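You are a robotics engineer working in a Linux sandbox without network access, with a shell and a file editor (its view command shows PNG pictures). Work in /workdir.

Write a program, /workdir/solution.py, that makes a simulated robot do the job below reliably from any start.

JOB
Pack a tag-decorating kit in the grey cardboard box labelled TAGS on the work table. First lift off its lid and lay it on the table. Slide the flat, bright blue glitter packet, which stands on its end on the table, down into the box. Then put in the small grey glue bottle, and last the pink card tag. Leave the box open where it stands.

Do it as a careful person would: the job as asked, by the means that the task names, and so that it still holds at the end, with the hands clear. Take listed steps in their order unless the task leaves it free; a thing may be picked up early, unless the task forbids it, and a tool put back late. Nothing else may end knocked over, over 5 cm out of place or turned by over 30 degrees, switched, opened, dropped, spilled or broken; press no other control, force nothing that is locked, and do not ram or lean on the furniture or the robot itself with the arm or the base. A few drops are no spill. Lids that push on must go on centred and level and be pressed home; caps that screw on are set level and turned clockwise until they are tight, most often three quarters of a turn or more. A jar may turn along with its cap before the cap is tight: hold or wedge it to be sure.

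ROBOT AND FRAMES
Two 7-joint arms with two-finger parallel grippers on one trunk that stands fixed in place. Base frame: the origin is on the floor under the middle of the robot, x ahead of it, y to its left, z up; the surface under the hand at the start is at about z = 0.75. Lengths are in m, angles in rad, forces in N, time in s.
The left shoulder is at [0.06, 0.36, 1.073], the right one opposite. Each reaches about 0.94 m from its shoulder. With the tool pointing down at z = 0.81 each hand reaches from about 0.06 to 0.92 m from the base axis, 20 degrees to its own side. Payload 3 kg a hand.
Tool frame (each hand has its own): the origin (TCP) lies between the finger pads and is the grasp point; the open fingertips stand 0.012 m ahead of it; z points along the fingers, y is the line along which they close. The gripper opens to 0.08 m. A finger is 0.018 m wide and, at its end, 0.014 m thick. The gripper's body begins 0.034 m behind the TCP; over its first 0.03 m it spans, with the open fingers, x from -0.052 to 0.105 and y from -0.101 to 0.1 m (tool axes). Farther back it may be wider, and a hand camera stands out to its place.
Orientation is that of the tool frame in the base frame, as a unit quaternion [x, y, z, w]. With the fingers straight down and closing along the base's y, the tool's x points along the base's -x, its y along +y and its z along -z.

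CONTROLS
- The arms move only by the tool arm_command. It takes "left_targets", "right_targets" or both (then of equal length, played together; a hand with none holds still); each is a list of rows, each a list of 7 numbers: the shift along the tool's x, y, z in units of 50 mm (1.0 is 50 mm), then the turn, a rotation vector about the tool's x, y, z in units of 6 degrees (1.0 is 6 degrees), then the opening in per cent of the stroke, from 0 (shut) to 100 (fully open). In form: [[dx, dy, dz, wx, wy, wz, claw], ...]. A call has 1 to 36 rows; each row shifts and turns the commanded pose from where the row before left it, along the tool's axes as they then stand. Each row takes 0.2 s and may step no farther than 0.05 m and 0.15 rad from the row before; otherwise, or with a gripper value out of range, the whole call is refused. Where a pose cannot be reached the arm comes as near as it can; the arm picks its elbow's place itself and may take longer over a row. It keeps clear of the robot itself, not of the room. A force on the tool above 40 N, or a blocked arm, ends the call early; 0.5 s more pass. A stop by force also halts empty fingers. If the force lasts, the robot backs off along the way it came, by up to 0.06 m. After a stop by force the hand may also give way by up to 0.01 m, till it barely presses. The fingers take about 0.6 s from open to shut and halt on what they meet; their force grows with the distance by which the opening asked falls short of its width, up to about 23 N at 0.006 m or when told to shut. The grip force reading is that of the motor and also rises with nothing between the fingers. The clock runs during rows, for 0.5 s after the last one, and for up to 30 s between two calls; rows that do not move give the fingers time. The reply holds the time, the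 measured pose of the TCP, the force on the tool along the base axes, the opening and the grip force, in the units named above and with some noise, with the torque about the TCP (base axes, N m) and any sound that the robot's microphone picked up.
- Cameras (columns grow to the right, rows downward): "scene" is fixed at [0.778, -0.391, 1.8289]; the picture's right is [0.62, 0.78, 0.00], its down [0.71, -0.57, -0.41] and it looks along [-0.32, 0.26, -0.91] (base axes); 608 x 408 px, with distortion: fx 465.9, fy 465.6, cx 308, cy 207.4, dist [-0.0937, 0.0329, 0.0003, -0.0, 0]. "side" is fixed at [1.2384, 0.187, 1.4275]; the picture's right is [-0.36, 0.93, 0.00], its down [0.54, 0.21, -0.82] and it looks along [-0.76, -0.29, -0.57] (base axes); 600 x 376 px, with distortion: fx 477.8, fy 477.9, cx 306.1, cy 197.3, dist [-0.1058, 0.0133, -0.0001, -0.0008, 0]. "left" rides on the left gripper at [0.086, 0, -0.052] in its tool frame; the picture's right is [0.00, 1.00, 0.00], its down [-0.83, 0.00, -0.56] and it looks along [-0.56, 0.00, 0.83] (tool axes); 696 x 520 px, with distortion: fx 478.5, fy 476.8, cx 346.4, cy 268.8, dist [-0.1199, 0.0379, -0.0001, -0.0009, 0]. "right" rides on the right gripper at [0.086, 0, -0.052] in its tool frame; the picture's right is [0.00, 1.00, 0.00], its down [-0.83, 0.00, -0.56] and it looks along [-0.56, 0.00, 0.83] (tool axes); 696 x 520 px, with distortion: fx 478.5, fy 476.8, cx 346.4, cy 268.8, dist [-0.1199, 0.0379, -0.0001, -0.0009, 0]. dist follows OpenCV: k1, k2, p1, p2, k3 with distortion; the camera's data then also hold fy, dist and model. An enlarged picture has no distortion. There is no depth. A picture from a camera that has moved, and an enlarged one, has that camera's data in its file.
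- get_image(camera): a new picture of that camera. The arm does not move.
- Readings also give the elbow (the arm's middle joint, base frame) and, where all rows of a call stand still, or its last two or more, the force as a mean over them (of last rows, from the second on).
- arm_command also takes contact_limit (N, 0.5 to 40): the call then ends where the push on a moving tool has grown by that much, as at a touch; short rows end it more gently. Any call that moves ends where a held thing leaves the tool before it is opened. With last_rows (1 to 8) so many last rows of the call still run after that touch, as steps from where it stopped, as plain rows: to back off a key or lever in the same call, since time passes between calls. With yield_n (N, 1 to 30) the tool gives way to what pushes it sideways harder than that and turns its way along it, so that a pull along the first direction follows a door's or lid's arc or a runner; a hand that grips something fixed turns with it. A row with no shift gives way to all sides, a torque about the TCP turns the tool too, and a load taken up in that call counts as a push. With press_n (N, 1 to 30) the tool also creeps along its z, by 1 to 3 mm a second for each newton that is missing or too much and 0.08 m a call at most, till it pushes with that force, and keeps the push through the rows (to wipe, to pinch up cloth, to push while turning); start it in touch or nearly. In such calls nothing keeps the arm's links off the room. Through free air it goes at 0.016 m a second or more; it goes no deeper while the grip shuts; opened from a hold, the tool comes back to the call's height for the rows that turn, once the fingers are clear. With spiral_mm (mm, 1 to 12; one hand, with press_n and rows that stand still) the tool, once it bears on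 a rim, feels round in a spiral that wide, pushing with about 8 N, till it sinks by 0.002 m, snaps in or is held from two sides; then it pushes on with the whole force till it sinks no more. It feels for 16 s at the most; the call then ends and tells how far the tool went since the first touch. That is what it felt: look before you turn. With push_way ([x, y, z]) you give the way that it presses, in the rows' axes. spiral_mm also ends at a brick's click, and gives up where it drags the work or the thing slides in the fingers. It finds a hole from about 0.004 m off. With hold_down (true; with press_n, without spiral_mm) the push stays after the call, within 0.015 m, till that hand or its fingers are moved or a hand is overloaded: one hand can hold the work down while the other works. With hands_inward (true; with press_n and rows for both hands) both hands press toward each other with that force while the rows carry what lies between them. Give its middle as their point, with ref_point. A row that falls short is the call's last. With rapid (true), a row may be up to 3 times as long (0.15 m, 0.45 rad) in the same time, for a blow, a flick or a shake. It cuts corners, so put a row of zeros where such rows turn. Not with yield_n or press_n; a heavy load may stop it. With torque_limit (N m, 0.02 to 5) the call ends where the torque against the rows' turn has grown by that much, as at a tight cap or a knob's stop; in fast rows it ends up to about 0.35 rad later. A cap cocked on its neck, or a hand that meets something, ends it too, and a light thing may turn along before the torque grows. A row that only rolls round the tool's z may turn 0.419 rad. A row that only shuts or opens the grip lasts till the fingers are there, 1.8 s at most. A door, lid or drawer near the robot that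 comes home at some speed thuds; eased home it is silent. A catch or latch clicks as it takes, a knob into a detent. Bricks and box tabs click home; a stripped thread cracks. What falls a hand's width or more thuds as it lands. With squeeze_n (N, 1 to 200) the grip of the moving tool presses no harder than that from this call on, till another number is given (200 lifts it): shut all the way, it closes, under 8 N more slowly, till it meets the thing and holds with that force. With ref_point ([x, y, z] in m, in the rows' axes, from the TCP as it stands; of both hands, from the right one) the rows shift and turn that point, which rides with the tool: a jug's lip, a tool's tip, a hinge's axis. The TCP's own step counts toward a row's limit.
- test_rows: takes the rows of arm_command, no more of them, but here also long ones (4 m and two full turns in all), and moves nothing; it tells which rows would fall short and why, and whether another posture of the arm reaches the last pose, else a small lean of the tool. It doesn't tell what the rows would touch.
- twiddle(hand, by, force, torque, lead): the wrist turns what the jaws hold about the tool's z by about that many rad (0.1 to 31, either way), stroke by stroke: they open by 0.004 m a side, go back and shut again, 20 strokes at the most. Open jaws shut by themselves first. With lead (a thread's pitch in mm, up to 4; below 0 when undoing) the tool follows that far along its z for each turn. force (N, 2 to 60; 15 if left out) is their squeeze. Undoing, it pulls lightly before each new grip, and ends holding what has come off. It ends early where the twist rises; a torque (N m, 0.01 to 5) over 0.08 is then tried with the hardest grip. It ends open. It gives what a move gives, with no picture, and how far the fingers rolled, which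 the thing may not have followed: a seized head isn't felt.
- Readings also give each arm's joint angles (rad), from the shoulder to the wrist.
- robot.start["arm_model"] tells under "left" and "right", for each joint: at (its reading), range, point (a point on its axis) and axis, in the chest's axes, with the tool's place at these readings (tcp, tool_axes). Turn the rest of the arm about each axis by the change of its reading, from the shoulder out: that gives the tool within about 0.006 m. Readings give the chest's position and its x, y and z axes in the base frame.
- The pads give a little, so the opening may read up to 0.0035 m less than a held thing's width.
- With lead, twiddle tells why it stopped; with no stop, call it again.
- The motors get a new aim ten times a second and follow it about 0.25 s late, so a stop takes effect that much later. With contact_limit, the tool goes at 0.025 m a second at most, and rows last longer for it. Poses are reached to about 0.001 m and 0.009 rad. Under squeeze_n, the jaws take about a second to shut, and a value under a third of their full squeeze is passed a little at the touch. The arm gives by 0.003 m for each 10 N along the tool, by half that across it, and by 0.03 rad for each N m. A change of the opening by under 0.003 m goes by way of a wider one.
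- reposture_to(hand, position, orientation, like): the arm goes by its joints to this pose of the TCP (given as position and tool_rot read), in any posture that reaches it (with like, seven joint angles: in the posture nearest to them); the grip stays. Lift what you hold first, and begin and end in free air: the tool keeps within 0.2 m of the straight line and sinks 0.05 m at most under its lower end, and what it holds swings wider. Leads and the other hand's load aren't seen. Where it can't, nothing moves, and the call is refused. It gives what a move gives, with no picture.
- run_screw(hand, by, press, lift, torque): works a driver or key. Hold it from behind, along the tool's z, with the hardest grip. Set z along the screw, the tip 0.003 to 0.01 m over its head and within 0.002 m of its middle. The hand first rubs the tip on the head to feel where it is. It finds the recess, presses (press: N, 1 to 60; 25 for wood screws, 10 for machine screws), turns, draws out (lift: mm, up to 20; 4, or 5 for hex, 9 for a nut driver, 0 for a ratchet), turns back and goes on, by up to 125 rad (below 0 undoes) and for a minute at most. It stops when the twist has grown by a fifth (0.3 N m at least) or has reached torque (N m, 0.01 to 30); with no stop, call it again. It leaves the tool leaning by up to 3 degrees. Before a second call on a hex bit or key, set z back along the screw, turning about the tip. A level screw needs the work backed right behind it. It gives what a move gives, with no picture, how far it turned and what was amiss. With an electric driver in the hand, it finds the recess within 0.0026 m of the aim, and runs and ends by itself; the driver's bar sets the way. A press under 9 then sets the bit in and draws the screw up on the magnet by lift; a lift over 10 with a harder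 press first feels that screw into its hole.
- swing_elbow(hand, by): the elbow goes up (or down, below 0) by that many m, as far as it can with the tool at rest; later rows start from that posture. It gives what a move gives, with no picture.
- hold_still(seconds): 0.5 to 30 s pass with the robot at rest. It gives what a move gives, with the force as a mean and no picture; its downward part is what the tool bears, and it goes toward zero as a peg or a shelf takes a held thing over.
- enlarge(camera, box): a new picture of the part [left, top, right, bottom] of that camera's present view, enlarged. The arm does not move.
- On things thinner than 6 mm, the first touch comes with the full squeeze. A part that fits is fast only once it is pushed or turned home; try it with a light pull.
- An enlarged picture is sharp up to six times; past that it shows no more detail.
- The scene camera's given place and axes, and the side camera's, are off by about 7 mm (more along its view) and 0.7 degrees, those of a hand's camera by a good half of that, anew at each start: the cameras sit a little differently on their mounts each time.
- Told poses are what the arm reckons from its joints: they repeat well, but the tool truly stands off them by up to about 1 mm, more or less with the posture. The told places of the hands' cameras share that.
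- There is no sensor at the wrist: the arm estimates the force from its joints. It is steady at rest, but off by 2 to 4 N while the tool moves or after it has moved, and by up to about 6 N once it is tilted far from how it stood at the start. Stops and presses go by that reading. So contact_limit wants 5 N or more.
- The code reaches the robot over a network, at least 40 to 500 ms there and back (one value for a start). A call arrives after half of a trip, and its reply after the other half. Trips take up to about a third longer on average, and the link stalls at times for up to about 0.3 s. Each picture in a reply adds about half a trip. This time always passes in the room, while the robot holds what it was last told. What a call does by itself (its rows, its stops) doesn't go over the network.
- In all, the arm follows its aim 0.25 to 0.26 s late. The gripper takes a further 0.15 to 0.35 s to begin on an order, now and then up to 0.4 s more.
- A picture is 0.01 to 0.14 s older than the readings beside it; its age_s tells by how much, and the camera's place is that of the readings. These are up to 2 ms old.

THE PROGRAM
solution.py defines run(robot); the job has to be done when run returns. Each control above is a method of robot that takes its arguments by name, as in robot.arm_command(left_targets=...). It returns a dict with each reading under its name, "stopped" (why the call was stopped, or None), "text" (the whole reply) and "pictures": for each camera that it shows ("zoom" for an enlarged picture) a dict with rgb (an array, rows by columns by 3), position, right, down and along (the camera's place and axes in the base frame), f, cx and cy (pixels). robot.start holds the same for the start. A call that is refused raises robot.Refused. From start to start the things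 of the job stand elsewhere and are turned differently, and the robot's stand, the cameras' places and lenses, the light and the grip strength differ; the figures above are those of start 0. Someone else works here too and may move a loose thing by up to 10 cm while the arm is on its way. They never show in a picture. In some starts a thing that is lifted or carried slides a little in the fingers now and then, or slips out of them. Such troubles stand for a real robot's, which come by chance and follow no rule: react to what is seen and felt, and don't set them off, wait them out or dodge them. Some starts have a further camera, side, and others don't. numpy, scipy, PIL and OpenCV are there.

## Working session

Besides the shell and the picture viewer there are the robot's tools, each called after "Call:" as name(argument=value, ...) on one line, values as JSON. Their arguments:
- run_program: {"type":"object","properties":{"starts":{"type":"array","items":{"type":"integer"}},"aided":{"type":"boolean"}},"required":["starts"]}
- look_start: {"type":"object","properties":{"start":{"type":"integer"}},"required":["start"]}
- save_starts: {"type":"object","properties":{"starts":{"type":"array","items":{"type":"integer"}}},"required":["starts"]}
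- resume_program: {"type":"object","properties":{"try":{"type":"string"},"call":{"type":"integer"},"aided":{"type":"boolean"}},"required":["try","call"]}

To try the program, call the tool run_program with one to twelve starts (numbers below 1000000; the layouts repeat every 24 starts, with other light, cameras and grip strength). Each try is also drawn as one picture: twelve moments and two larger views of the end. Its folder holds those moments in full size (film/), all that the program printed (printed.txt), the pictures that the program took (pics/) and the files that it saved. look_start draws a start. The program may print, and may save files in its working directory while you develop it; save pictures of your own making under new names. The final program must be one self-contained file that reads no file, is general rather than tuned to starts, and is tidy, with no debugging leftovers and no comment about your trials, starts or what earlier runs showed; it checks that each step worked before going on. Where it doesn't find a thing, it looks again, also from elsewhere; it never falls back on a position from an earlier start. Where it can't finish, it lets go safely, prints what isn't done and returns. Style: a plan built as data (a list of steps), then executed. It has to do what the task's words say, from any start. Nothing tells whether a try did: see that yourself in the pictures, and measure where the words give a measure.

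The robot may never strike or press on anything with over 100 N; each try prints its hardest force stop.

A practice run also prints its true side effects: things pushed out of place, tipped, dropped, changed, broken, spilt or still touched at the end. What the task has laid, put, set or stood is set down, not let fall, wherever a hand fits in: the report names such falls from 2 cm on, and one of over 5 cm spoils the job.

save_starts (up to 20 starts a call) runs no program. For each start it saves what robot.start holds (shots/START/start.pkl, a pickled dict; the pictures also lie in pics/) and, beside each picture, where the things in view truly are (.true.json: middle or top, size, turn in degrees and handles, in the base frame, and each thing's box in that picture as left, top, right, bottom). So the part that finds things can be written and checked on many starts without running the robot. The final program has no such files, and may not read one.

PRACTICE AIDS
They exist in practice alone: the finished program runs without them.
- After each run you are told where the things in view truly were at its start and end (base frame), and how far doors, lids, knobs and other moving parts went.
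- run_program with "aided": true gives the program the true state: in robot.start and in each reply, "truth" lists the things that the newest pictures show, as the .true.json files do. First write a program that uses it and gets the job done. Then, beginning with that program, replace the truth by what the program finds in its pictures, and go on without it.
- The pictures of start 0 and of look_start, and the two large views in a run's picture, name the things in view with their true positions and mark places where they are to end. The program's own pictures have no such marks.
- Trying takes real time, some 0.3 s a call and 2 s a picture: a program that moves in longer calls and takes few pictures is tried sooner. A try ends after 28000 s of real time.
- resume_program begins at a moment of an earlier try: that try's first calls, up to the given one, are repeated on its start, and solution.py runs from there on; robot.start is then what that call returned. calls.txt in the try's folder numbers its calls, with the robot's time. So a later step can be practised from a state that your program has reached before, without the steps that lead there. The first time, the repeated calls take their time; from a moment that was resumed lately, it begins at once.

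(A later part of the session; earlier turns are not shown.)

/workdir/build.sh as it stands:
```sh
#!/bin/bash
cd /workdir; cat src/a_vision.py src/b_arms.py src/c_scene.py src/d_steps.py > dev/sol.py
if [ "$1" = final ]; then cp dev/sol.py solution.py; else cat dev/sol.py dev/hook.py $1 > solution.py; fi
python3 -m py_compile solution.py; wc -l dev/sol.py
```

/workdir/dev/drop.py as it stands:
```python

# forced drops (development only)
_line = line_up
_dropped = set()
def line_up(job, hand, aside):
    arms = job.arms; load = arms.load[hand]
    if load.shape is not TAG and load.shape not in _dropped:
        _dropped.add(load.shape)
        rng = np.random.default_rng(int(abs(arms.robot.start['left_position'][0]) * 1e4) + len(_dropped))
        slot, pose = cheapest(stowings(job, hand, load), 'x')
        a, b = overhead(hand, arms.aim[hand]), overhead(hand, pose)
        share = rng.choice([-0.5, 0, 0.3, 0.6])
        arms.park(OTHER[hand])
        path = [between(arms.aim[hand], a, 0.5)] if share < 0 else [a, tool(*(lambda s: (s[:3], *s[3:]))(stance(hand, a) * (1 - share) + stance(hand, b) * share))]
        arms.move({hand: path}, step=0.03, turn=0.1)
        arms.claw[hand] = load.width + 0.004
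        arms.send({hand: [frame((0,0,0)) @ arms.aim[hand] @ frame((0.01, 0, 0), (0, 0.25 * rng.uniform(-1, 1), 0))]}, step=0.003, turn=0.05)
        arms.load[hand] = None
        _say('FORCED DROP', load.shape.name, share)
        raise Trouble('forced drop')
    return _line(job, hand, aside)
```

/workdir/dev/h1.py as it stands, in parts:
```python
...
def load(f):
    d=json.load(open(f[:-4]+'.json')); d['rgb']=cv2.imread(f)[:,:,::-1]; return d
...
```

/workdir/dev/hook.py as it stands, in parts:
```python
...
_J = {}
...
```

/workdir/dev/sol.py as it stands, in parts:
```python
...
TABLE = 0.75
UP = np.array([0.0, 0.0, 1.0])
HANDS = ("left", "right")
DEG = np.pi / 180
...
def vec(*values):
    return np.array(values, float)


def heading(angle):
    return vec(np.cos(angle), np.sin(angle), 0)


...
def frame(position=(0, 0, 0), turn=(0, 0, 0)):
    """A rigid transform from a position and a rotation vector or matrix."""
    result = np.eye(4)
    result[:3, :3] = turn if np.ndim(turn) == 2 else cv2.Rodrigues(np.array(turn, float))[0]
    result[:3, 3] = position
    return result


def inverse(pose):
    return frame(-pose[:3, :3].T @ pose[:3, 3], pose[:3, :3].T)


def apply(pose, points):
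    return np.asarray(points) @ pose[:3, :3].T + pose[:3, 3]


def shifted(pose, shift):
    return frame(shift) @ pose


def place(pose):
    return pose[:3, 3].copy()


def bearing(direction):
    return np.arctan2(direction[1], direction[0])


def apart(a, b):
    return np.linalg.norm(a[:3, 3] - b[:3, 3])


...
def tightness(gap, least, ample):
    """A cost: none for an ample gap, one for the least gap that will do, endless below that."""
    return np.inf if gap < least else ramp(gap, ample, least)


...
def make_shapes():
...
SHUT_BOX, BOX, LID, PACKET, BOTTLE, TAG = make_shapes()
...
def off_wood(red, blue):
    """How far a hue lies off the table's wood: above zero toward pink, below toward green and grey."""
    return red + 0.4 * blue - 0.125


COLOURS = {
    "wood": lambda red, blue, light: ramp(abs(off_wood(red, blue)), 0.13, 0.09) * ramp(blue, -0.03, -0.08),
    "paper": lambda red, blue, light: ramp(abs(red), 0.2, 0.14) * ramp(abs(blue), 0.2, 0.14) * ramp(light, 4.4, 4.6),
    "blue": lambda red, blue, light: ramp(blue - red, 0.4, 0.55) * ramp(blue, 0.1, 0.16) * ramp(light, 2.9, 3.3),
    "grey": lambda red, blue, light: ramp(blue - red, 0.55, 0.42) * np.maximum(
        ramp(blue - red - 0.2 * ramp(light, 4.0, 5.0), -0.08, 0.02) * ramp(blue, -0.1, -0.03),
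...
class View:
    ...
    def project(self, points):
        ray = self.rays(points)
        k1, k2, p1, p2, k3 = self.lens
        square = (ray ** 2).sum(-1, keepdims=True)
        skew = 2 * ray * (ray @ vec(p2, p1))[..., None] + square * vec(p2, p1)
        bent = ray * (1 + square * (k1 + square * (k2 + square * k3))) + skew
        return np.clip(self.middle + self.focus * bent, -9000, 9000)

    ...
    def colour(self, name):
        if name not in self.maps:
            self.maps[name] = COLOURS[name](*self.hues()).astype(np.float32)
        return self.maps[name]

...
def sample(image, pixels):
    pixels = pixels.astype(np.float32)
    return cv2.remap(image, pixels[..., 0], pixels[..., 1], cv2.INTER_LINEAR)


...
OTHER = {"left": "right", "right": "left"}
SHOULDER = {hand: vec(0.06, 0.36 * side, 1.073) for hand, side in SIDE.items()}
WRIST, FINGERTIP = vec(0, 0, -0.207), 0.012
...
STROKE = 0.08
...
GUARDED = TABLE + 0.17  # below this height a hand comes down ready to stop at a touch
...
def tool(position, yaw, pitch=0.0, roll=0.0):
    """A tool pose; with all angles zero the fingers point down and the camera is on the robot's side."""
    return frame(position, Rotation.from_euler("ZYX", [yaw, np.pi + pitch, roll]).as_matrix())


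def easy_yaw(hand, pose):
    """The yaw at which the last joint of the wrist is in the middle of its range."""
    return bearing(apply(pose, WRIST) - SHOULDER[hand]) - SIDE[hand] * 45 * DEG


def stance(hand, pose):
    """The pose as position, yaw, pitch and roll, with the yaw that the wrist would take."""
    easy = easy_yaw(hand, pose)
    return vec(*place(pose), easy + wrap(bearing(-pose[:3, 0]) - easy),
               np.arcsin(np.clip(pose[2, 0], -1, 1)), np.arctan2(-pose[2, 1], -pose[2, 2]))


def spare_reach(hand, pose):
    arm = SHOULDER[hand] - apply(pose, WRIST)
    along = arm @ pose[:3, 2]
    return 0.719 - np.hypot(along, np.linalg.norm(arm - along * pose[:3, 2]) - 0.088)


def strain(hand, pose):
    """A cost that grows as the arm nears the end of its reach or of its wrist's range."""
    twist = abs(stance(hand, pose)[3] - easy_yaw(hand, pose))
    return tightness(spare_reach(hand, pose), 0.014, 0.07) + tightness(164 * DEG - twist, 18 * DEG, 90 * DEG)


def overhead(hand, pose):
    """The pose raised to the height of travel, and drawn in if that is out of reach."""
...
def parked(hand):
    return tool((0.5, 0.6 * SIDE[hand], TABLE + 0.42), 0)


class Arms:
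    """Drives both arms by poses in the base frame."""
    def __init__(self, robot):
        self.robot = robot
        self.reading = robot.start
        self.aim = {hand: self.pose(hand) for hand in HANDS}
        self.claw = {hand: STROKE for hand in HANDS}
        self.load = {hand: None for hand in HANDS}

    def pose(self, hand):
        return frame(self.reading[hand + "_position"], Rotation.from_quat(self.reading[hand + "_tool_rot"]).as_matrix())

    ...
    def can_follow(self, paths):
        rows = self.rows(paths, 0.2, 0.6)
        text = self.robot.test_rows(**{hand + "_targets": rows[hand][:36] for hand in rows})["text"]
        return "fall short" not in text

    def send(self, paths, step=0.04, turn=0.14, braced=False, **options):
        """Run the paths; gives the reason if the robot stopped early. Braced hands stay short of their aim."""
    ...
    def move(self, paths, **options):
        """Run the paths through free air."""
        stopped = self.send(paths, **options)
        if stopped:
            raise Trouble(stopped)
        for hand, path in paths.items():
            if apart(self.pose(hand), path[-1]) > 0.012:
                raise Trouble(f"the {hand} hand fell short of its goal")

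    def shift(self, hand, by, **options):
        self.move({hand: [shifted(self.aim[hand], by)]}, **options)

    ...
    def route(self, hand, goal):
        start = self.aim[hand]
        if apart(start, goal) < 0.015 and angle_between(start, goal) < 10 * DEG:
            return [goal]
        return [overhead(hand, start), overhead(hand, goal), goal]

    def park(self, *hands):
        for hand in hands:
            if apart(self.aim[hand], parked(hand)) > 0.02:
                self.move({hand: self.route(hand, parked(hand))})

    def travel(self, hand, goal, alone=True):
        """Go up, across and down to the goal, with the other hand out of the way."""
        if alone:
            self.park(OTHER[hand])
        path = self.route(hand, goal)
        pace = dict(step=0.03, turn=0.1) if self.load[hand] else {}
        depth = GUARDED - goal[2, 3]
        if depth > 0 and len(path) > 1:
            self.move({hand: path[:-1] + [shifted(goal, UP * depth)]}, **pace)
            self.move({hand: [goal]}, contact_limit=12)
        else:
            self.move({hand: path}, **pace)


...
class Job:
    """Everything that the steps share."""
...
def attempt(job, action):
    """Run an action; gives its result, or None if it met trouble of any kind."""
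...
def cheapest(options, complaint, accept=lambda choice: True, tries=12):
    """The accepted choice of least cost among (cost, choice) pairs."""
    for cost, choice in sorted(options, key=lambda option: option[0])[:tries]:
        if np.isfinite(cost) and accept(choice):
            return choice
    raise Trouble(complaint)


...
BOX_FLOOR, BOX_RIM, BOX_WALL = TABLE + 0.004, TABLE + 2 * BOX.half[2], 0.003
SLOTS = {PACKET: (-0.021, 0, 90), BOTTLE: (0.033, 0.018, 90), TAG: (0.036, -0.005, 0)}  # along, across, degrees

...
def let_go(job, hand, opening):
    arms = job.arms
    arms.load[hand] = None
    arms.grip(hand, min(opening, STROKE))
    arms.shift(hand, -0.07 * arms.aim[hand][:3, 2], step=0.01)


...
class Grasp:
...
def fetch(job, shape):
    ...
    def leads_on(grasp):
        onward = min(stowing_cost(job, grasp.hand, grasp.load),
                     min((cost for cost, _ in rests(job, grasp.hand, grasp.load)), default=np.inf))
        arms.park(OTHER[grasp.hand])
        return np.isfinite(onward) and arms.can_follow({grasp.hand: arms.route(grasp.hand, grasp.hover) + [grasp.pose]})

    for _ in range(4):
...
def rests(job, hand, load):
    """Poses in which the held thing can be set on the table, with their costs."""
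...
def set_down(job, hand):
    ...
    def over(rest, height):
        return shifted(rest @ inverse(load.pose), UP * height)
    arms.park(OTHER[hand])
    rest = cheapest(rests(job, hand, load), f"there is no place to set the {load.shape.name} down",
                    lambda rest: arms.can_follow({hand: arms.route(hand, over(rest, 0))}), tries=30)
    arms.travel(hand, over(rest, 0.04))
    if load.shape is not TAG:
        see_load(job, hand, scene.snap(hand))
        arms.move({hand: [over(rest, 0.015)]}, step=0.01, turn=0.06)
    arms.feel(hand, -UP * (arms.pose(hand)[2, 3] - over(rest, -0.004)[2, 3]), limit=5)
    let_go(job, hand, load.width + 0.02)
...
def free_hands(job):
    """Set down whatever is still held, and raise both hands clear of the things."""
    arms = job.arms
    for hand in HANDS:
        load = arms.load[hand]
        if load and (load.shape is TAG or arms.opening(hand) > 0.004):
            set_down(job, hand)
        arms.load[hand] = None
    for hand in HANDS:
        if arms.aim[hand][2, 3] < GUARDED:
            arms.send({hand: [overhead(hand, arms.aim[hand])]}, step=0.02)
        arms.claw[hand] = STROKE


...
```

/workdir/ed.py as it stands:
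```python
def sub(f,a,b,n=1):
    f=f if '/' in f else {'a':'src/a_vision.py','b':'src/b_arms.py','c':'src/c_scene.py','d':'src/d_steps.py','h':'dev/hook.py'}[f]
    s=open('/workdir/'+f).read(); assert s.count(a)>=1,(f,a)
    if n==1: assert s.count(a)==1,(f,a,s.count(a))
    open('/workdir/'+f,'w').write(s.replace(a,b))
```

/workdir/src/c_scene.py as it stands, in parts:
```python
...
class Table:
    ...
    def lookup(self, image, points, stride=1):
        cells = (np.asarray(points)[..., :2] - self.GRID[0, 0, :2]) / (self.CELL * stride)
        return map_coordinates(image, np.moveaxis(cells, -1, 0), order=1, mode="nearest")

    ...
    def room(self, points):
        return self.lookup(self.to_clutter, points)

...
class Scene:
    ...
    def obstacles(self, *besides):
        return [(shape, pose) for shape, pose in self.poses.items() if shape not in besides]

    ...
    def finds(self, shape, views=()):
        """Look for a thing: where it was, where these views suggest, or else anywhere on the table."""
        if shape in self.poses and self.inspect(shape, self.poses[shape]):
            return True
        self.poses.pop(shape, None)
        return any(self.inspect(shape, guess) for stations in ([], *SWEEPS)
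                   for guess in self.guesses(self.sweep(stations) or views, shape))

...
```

```bash
cd /workdir && ls runs/022_start102/pics/*.png | xargs -n1 basename | tr '\n' ' '; echo; ls runs/022_start110/pics/*.png | xargs -n1 basename | tr '\n' ' '; echo; grep "cpu" runs/022_start*/log.txt | awk '$NF>8' | cut -c1-150; grep "cpu" runs/019_start*/log.txt | awk '$NF>8' | cut -c1-150 | head; ls -la runs/022_start99 runs/022_start101
```

```text
000_left.png 000_right.png 000_scene.png 000_side.png 002_left.png 003_right.png 006_left.png 007_right.png 011_left.png 014_left.png 016_left.png 020_right.png 023_right.png 025_right.png 028_right.png 030_right.png 033_right.png 037_left.png 045_left.png 046_right.png 049_left.png 050_right.png 059_left.png 060_right.png 069_left.png 073_right.png 078_right.png 089_left.png 090_right.png 092_left.png 093_right.png 097_right.png 099_right.png 104_right.png 
000_left.png 000_right.png 000_scene.png 000_side.png 002_left.png 003_right.png 006_left.png 007_right.png 011_left.png 014_left.png 016_left.png 020_right.png 023_right.png 025_right.png 028_right.png 032_left.png 036_right.png 040_left.png 048_left.png 049_right.png 051_left.png 052_right.png 063_left.png 064_right.png 074_right.png 076_right.png 082_left.png 093_left.png 094_right.png 096_left.png 097_right.png 101_right.png 103_right.png 110_left.png 123_left.png 
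runs/022_start101/log.txt:[ 175.9 c73] < stow  cpu 8.7
runs/022_start103/log.txt:[ 151.6 c66] < fetch right cpu 29.5
runs/022_start106/log.txt:[ 238.4 c75] < stow  cpu 34.4
runs/022_start108/log.txt:[ 247.3 c100] < stow  cpu 36.8
runs/022_start110/log.txt:[ 238.4 c92] < fetch left cpu 34.8
runs/022_start112/log.txt:[ 198.5 c69] < fetch right cpu 34.1
runs/022_start115/log.txt:[ 187.8 c75] < stow  cpu 31.3
runs/022_start117/log.txt:[ 272.5 c94] < stow  cpu 34.7
runs/022_start98/log.txt:[ 208.2 c67] < fetch right cpu 37.3
runs/022_start99/log.txt:[ 152.5 c65] < fetch right cpu 12.3
runs/022_start101:
total 988
drwxr-xr-x  4 agent agent   4096 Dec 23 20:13 .
drwxr-xr-x 74 agent agent   4096 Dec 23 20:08 ..
drwxr-xr-x  2 agent agent   4096 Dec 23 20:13 .link
-rw-r--r--  1 agent agent  75346 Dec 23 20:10 dbg_068_load_packet.jpg
-rw-r--r--  1 agent agent  67862 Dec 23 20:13 dbg_090_load_bottle.jpg
-rw-r--r--  1 agent agent 713960 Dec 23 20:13 in_075_packet.npz
-rw-r--r--  1 agent agent  11441 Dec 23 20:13 log.txt
drwxr-xr-x  2 agent agent   4096 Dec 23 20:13 pics
-rw-r--r--  1 agent agent      0 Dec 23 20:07 printed.txt
-rw-r--r--  1 agent agent  30555 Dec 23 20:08 room.jpg
-rw-r--r--  1 agent agent  82764 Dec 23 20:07 solution.py

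runs/022_start99:
total 884
drwxr-xr-x  4 agent agent   4096 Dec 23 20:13 .
drwxr-xr-x 74 agent agent   4096 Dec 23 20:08 ..
drwxr-xr-x  2 agent agent   4096 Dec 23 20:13 .link
-rw-r--r--  1 agent agent  66618 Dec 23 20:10 dbg_047_weak_bottle.jpg
-rw-r--r--  1 agent agent  76416 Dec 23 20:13 dbg_067_load_packet.jpg
-rw-r--r--  1 agent agent 606884 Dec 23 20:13 in_076_packet.npz
-rw-r--r--  1 agent agent  10134 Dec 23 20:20 log.txt
drwxr-xr-x  2 agent agent   4096 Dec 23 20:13 pics
-rw-r--r--  1 agent agent      0 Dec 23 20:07 printed.txt
-rw-r--r--  1 agent agent  30598 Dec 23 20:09 room.jpg
-rw-r--r--  1 agent agent  82764 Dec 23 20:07 solution.py
```

```bash
cd /workdir && python3 - <<'E'
from ed import sub
sub('c','''        self.views = views
        framed, shown''','''        self.tints = dict.fromkeys((shape.colour for shape in THINGS), 0)
        framed, shown''')
sub('c','''            hue += wood * off_wood(red, blue)
''','''            hue += wood * off_wood(red, blue)
            for name in self.tints:
                self.tints[name] += clear * COLOURS[name](red, blue, light)
''')
sub('c','''            wood = clear & (sample(view.colour("wood"), pixels) > 0.4)''','''            wood = clear & (COLOURS["wood"](red, blue, light) > 0.4)''')
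sub('c','''(sample(view.colour("paper"), pixels) > 0.5)''','''(COLOURS["paper"](red, blue, light) > 0.5)''')
sub('c','''        spot = place(pose)[None, None]
        shown = [sample(view.colour(shape.colour), view.project(spot)).item() for view in self.views]
        return self.room(spot).item() == 0 and sum(shown) > 1
''','''        spot = place(pose)[None]
        return self.room(spot)[0] == 0 and self.lookup(self.tints[shape.colour], spot)[0] > 1
''')
sub('c','''        self.views = self.views[-19:] + [view]
        return view''','''        if self.table is None:
            self.views = self.views[-19:] + [view]
        return view''')
sub('c','''        self.views = []
        self.table = None''','''        self.views = []  # kept until the table is mapped from them
        self.table = None''')
sub('d','''THINGS = (SHUT_BOX, TAG, PACKET, BOTTLE)


def survey''','''def survey''')
sub('a','''SHUT_BOX, BOX, LID, PACKET, BOTTLE, TAG = make_shapes()
''','''SHUT_BOX, BOX, LID, PACKET, BOTTLE, TAG = make_shapes()
THINGS = (SHUT_BOX, TAG, PACKET, BOTTLE)
''')
sub('d','''for shape, pose in scene.obstacles()])


def surveyed''','''for shape, pose in scene.obstacles()])
    scene.views.clear()


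def surveyed''')
sub('h','''real {_time.time()-t:.0f}")''','''real {_time.time()-t:.0f} MB {__import__('resource').getrusage(0).ru_maxrss//1024}")''')
E
cat > /tmp/x.py <<'E'

def run(robot):
    arms = Arms(robot); h='left'
    print(robot.start['left_joint angles'], robot.start['left_elbow'])
    for j in Robot_model(robot): print(j)
    p = arms.aim[h]
    def t(name, path):
        rows = arms.rows({h: path}, 0.02, 0.14)
        print(name, robot.test_rows(left_targets=rows[h][:36])['text'][:420])
    t('up', [shifted(p, UP*0.14)])
    s = stance(h, p)
    t('straighten', [tool(s[:3] + UP*0.14, s[3])])
    t('up+out', [shifted(p, UP*0.14 + 0.08*heading(s[3]))])
    print(np.linalg.norm(apply(p, WRIST) - SHOULDER[h]), np.linalg.norm(apply(shifted(p, UP*.06), WRIST) - SHOULDER[h]))
def Robot_model(robot):
    m = robot.start.get('arm_model')
    return [m['left']] if m else []
E
./build.sh /tmp/x.py; python3 - <<'E'
import pickle
m=pickle.load(open('/workdir/shots/0/start.pkl','rb'))['arm_model']['left']
print(m)
E
```

```text
1675 dev/sol.py
{'at': [0.2056, 0.08849, 0.10036, 1.61094, -0.00768, 1.44199, 0.30543], 'range': [[-2.86234, 2.86234], [-1.72788, 1.72788], [-2.86234, 2.86234], [0.10472, 3.03687], [-2.86234, 2.86234], [-0.57596, 3.12414], [-3.64774, 2.07694]], 'point': [[0.06, 0.36, 0.0], [0.06, 0.36, 0.0], [0.0873, 0.3543, 0.3148], [0.1657, 0.3295, 0.3075], [0.539, 0.2121, 0.3403], [0.539, 0.2121, 0.3403], [0.623, 0.1854, 0.2333]], 'axis': [[0.0, 0.0, -1.0], [0.2041, 0.9789, 0.0], [-0.0864, 0.018, -0.9961], [0.3007, 0.9537, -0.0088], [-0.9455, 0.2994, 0.1277], [0.3017, 0.9534, -0.0013], [-0.0003, 0.0014, 1.0]], 'slides': [False, False, False, False, False, False, False], 'tcp': [0.623, 0.1852, 0.1333], 'tool_axes': [[-1.0, 0.001, -0.0003], [0.001, 1.0, -0.0014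], [0.0003, -0.0014, -1.0]]}
```

Call:
resume_program(try="022_start110", call=102, aided=true)

```text
start 110: the program ran to its end; ended at 262 s after 3 calls; force stops 0; side effects: none; picture: runs/023_start110/film.png
truly, at the start (base frame, m): grey tag box lid middle [0.545, -0.052, 0.882], turned 166.0 degrees; work table top [0.83, -0.05, 0.75], turned -90.0 degrees; blue glitter pack middle [0.505, -0.185, 0.806], turned 139.0 degrees; small glue bottle middle [0.571, 0.271, 0.792], turned -43.0 degrees; pink card tag middle [0.477, 0.159, 0.75], turned 115.0 degrees; grey tag box middle [0.545, -0.052, 0.82], turned 166.0 degrees; wooden paste brush middle [0.75, 0.16, 0.758], turned -88.0 degrees; red flat brush middle [0.764, -0.06, 0.758], turned -86.0 degrees
truly, at the end (base frame, m): grey tag box lid middle [0.511, -0.36, 0.761], turned -120.0 degrees; work table top [0.83, -0.05, 0.75], turned -90.0 degrees; blue glitter pack middle [0.53, 0.44, 0.806], turned -60.0 degrees; grey box top [0.545, -0.051, 0.754], turned 166.0 degrees; small glue bottle middle [0.571, 0.271, 0.792], turned -43.0 degrees; pink card tag middle [0.477, 0.159, 0.75], turned 115.0 degrees; blue glued book block middle [0.553, 0.61, 0.786], turned 3.0 degrees; rust glued book block middle [0.55, 0.61, 0.762], turned 0.0 degrees; rubber stamp middle [0.705, 0.545, 0.789], turned -90.0 degrees; bone folder middle [0.76, 0.351, 0.756], turned -82.0 degrees; index card middle [0.685, 0.65, 0.75], turned -90.0 degrees; ink pad middle [0.85, 0.39, 0.76], turned -87.0 degrees; wooden paste brush middle [0.75, 0.16, 0.758], turned -88.0 degrees; paste dish middle [0.83, 0.24, 0.762], turned -90.0 degrees; teal painted board middle [0.55, -0.71, 0.751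], turned -86.0 degrees; punch lever middle [0.786, -0.65, 0.844], turned to -0.0 degrees (shut 0.0, open 13.0)
truly, parts that move: punch lever turns from 0 (shut) to 13 (open) degrees: -0 at the start, -0 to -0 on the way, -0 at the end; journal front cover turns from 90 (shut) to 0 (open) degrees: 88.7 at the start, 88.7 to 88.7 on the way, 88.7 at the end; lilac journal page turns from 89 (shut) to 7 (open) degrees: 89.2 at the start, 89.2 to 89.2 on the way, 89.2 at the end
[1.351, -1.073, -1.742, 2.964, -2.782, 1.442, 2.075] [0.0768, 0.6552, 1.212]
{'at': [0.11764, -0.28013, 0.13596, 2.24013, 0.04049, 1.1788, 0.23265], 'range': [[-2.86234, 2.86234], [-1.72788, 1.72788], [-2.86234, 2.86234], [0.10472, 3.03687], [-2.86234, 2.86234], [-0.57596, 3.12414], [-3.64774, 2.07694]], 'point': [[0.06, 0.36, 0.0], [0.06, 0.36, 0.0], [-0.0267, 0.3703, 0.3037], [0.05, 0.3499, 0.3263], [0.4251, 0.2575, 0.256], [0.4251, 0.2575, 0.256], [0.5108, 0.2371, 0.149]], 'axis': [[0.0, 0.0, -1.0], [0.1174, 0.9931, 0.0], [0.2745, -0.0325, -0.961], [0.2458, 0.9686, 0.0375], [-0.8994, 0.2134, 0.3816], [0.2309, 0.973, 0.0], [-0.0006, 0.0001, 1.0]], 'slides': [False, False, False, False, False, False, False], 'tcp': [0.5109, 0.2371, 0.049], 'tool_axes': [[-1.0, 0.0004, -0.0006], [0.0004, 1.0, -0.0001], [0.0006, -0.0001, -1.0]]}
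up left hand would fall short: row 4, 5, 6, 7 (row 4: the arm would meet the robot's body; short by 0.02 m and 0.0 rad; another posture of the arm reaches the last pose)
straighten left hand would fall short: row 2, 3, 4, 5, 6, 7, 8, 9 (row 2: the arm would meet the robot's body; short by 0.01 m and 0.087 rad; another posture of the arm reaches the last pose)
up+out every row is in reach
0.27245852098158363 0.25742904291016966
```

```bash
cd /workdir && python3 - <<'E'
from ed import sub
sub('b','''    """A cost that grows as the arm nears the end of its reach or of its wrist's range."""
    twist = abs(stance(hand, pose)[3] - easy_yaw(hand, pose))
    return tightness(spare_reach(hand, pose), 0.014, 0.07) + tightness(164 * DEG - twist, 18 * DEG, 90 * DEG)
''','''    """A cost that grows as the arm is stretched, is folded up or nears the end of its wrist's range."""
    arm = apply(pose, WRIST) - SHOULDER[hand]
    unfolded = np.linalg.norm(arm) - 0.15 * max(pose[:3, 2] @ heading(bearing(arm)), 0)
    twist = abs(stance(hand, pose)[3] - easy_yaw(hand, pose))
    return (tightness(spare_reach(hand, pose), 0.014, 0.07) + tightness(unfolded, 0.24, 0.32)
            + tightness(164 * DEG - twist, 18 * DEG, 90 * DEG))
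''')
sub('b','''        self.load = {hand: None for hand in HANDS}
''','''        self.load = {hand: None for hand in HANDS}
        self.stuck = set()
''')
sub('b','''            if apart(self.pose(hand), path[-1]) > 0.012:
                raise Trouble''','''            if apart(self.pose(hand), path[-1]) > 0.012:
                self.stuck.add(hand)
                raise Trouble''')
sub('b','''    def travel(self, hand, goal, alone=True):''','''    def unwind(self, hand):
        """Bring an arm that has run into the end of a joint's range back into its first posture, high up."""
        self.stuck.discard(hand)
        spot = vec(max(self.aim[hand][0, 3], 0.45), self.aim[hand][1, 3], TABLE + 0.42)
        goal = overhead(hand, tool(spot, 0))
        self.reading = self.robot.reposture_to(hand=hand, position=place(goal).tolist(),
                                               orientation=Rotation.from_matrix(goal[:3, :3]).as_quat().tolist(),
                                               like=list(self.robot.start[hand + "_joint angles"]))
        self.aim[hand] = self.pose(hand)

    def travel(self, hand, goal, alone=True):''')
sub('d','''        if arms.aim[hand][2, 3] < GUARDED:
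            arms.send({hand: [overhead(hand, arms.aim[hand])]}, step=0.02)
        arms.claw[hand] = STROKE
''','''        if arms.aim[hand][2, 3] < GUARDED or hand in arms.stuck:
            arms.send({hand: [overhead(hand, arms.aim[hand])]}, step=0.02)
        if hand in arms.stuck:
            arms.unwind(hand)
        arms.claw[hand] = STROKE
''')
sub('d','''        return shifted(rest @ inverse(load.pose), UP * height)
    arms.park(OTHER[hand])
    rest = cheapest(rests(job, hand, load), f"there is no place to set the {load.shape.name} down",
                    lambda rest: arms.can_follow({hand: arms.route(hand, over(rest, 0))}), tries=30)
''','''        return shifted(rest @ inverse(load.pose), UP * height)

    def there_and_back(rest):
        away = over(rest, 0) @ frame((0, 0, -RETREAT))
        return arms.can_follow({hand: arms.route(hand, over(rest, 0)) + [away, overhead(hand, away), parked(hand)]})
    arms.park(OTHER[hand])
    rest = cheapest(rests(job, hand, load), f"there is no place to set the {load.shape.name} down",
                    there_and_back, tries=40)
''')
sub('d','''    arms.shift(hand, -0.07 * arms.aim[hand][:3, 2], step=0.01)''','''    arms.shift(hand, -RETREAT * arms.aim[hand][:3, 2], step=0.01)''')
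sub('d','''SLOTS = {PACKET''','''RETREAT = 0.07
SLOTS = {PACKET''')
sub('d','''        return np.isfinite(onward) and arms.can_follow({grasp.hand: arms.route(grasp.hand, grasp.hover) + [grasp.pose]})
''','''        path = arms.route(grasp.hand, grasp.hover) + [grasp.pose, overhead(grasp.hand, grasp.pose)]
        return np.isfinite(onward) and arms.can_follow({grasp.hand: path})
''')
E
cat > /tmp/x.py <<'E'

def run(robot):
    class J: pass
    job = Job(robot); arms = job.arms; _J['job']=job
    import copy
    like = {'left':[0.206, 0.089, 0.099, 1.611, -0.007, 1.442, 0.305]}
    class R:
        start = dict(robot.start)
        def __getattr__(s, n): return getattr(robot, n)
    r = R(); r.start['left_joint angles'] = like['left']; arms.robot = r
    attempt(job, lambda job: arms.park('left'))
    print(arms.stuck)
    attempt(job, free_hands)
    print(arms.reading['text'][:600])
    attempt(job, lambda job: arms.park('left'))
    print(arms.reading['left_joint angles'], arms.reading['left_position'])
E
./build.sh /tmp/x.py
```

```text
1698 dev/sol.py
```

Call:
resume_program(try="022_start110", call=102, aided=true)

```text
start 110: the program ran to its end; ended at 271 s after 4 calls; force stops 0; side effects: none; picture: runs/024_start110/film.png
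truly, at the start (base frame, m): grey tag box lid middle [0.545, -0.052, 0.882], turned 166.0 degrees; work table top [0.83, -0.05, 0.75], turned -90.0 degrees; blue glitter pack middle [0.505, -0.185, 0.806], turned 139.0 degrees; small glue bottle middle [0.571, 0.271, 0.792], turned -43.0 degrees; pink card tag middle [0.477, 0.159, 0.75], turned 115.0 degrees; grey tag box middle [0.545, -0.052, 0.82], turned 166.0 degrees; wooden paste brush middle [0.75, 0.16, 0.758], turned -88.0 degrees; red flat brush middle [0.764, -0.06, 0.758], turned -86.0 degrees
truly, at the end (base frame, m): grey tag box lid middle [0.511, -0.36, 0.761], turned -120.0 degrees; work table top [0.83, -0.05, 0.75], turned -90.0 degrees; blue glitter pack middle [0.53, 0.44, 0.806], turned -60.0 degrees; grey box top [0.545, -0.051, 0.754], turned 166.0 degrees; small glue bottle middle [0.571, 0.271, 0.792], turned -43.0 degrees; pink card tag middle [0.477, 0.159, 0.75], turned 115.0 degrees; blue glued book block middle [0.553, 0.61, 0.786], turned 3.0 degrees; rust glued book block middle [0.55, 0.61, 0.762], turned 0.0 degrees; teal painted board middle [0.55, -0.71, 0.751], turned -86.0 degrees; punch lever middle [0.786, -0.65, 0.844], turned to -0.0 degrees (shut 0.0, open 13.0); rubber stamp middle [0.705, 0.545, 0.789], turned -90.0 degrees
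truly, parts that move: punch lever turns from 0 (shut) to 13 (open) degrees: -0 at the start, -0 to -0 on the way, -0 at the end
Trouble: the left hand fell short of its goal
{'left'}
time: 268.8
left_position: [0.4732, 0.4067, 1.1704]
left_tool_rot: [-0.001, 1.0, 0.001, 0.0]
left_ft_force: [-1.1, 0.3, 0.3]
left_wrist_torque: [0.06, -0.12, -0.02]
left_opening: 0.0799
left_grasp_force: 0.1
left_joint angles: [-0.45, -0.476, 0.283, 2.276, 0.131, 1.328, -0.229]
left_elbow: [0.003, 0.3069, 1.3899]
right_position: [0.4998, -0.6, 1.1702]
right_tool_rot: [-0.002, 1.0, -0.002, -0.001]
right_ft_force: [-0.3, 0.6, -0.1]
right_wrist_torque: [-0.01, 0.02, -0.09]
right_opening: 0.0799
right_grasp_force: 0.1
right_joint angles: [-0.216, -0.197, -0.258, 2.028, -0.056, 1.306, -0.457]
right
[-0.567, -0.19, 0.063, 2.03, 0.014, 1.302, -0.511] [0.4999, 0.6003, 1.1692]
```

```bash
cd /workdir && python3 - <<'E'
from ed import sub
sub('d','''        arms.claw[hand] = STROKE


def carry_out(job, step):
    for _ in range(step.tries):
        attempt(job, step.act)
        attempt(job, free_hands)
        if attempt(job, step.check):
            return True
    return False
''','''        arms.claw[hand] = STROKE
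    return True


def carry_out(job, step):
    for _ in range(step.tries):
        attempt(job, step.act)
        if not any(attempt(job, free_hands) for _ in range(3)):
            break
        if attempt(job, step.check):
            return True
    return False
''')
sub('d','''    if any(job.arms.load.values()) or (shape not in job.released and scene.finds(shape)):
        return False''','''    if shape not in job.released and scene.finds(shape):
        return False''')
sub('d','''    attempt(job, free_hands)
    attempt(job, lambda job: job.arms.park(*HANDS))''','''    attempt(job, lambda job: job.arms.park(*HANDS))''')
E
./build.sh dev/drop.py
```

```text
1699 dev/sol.py
```

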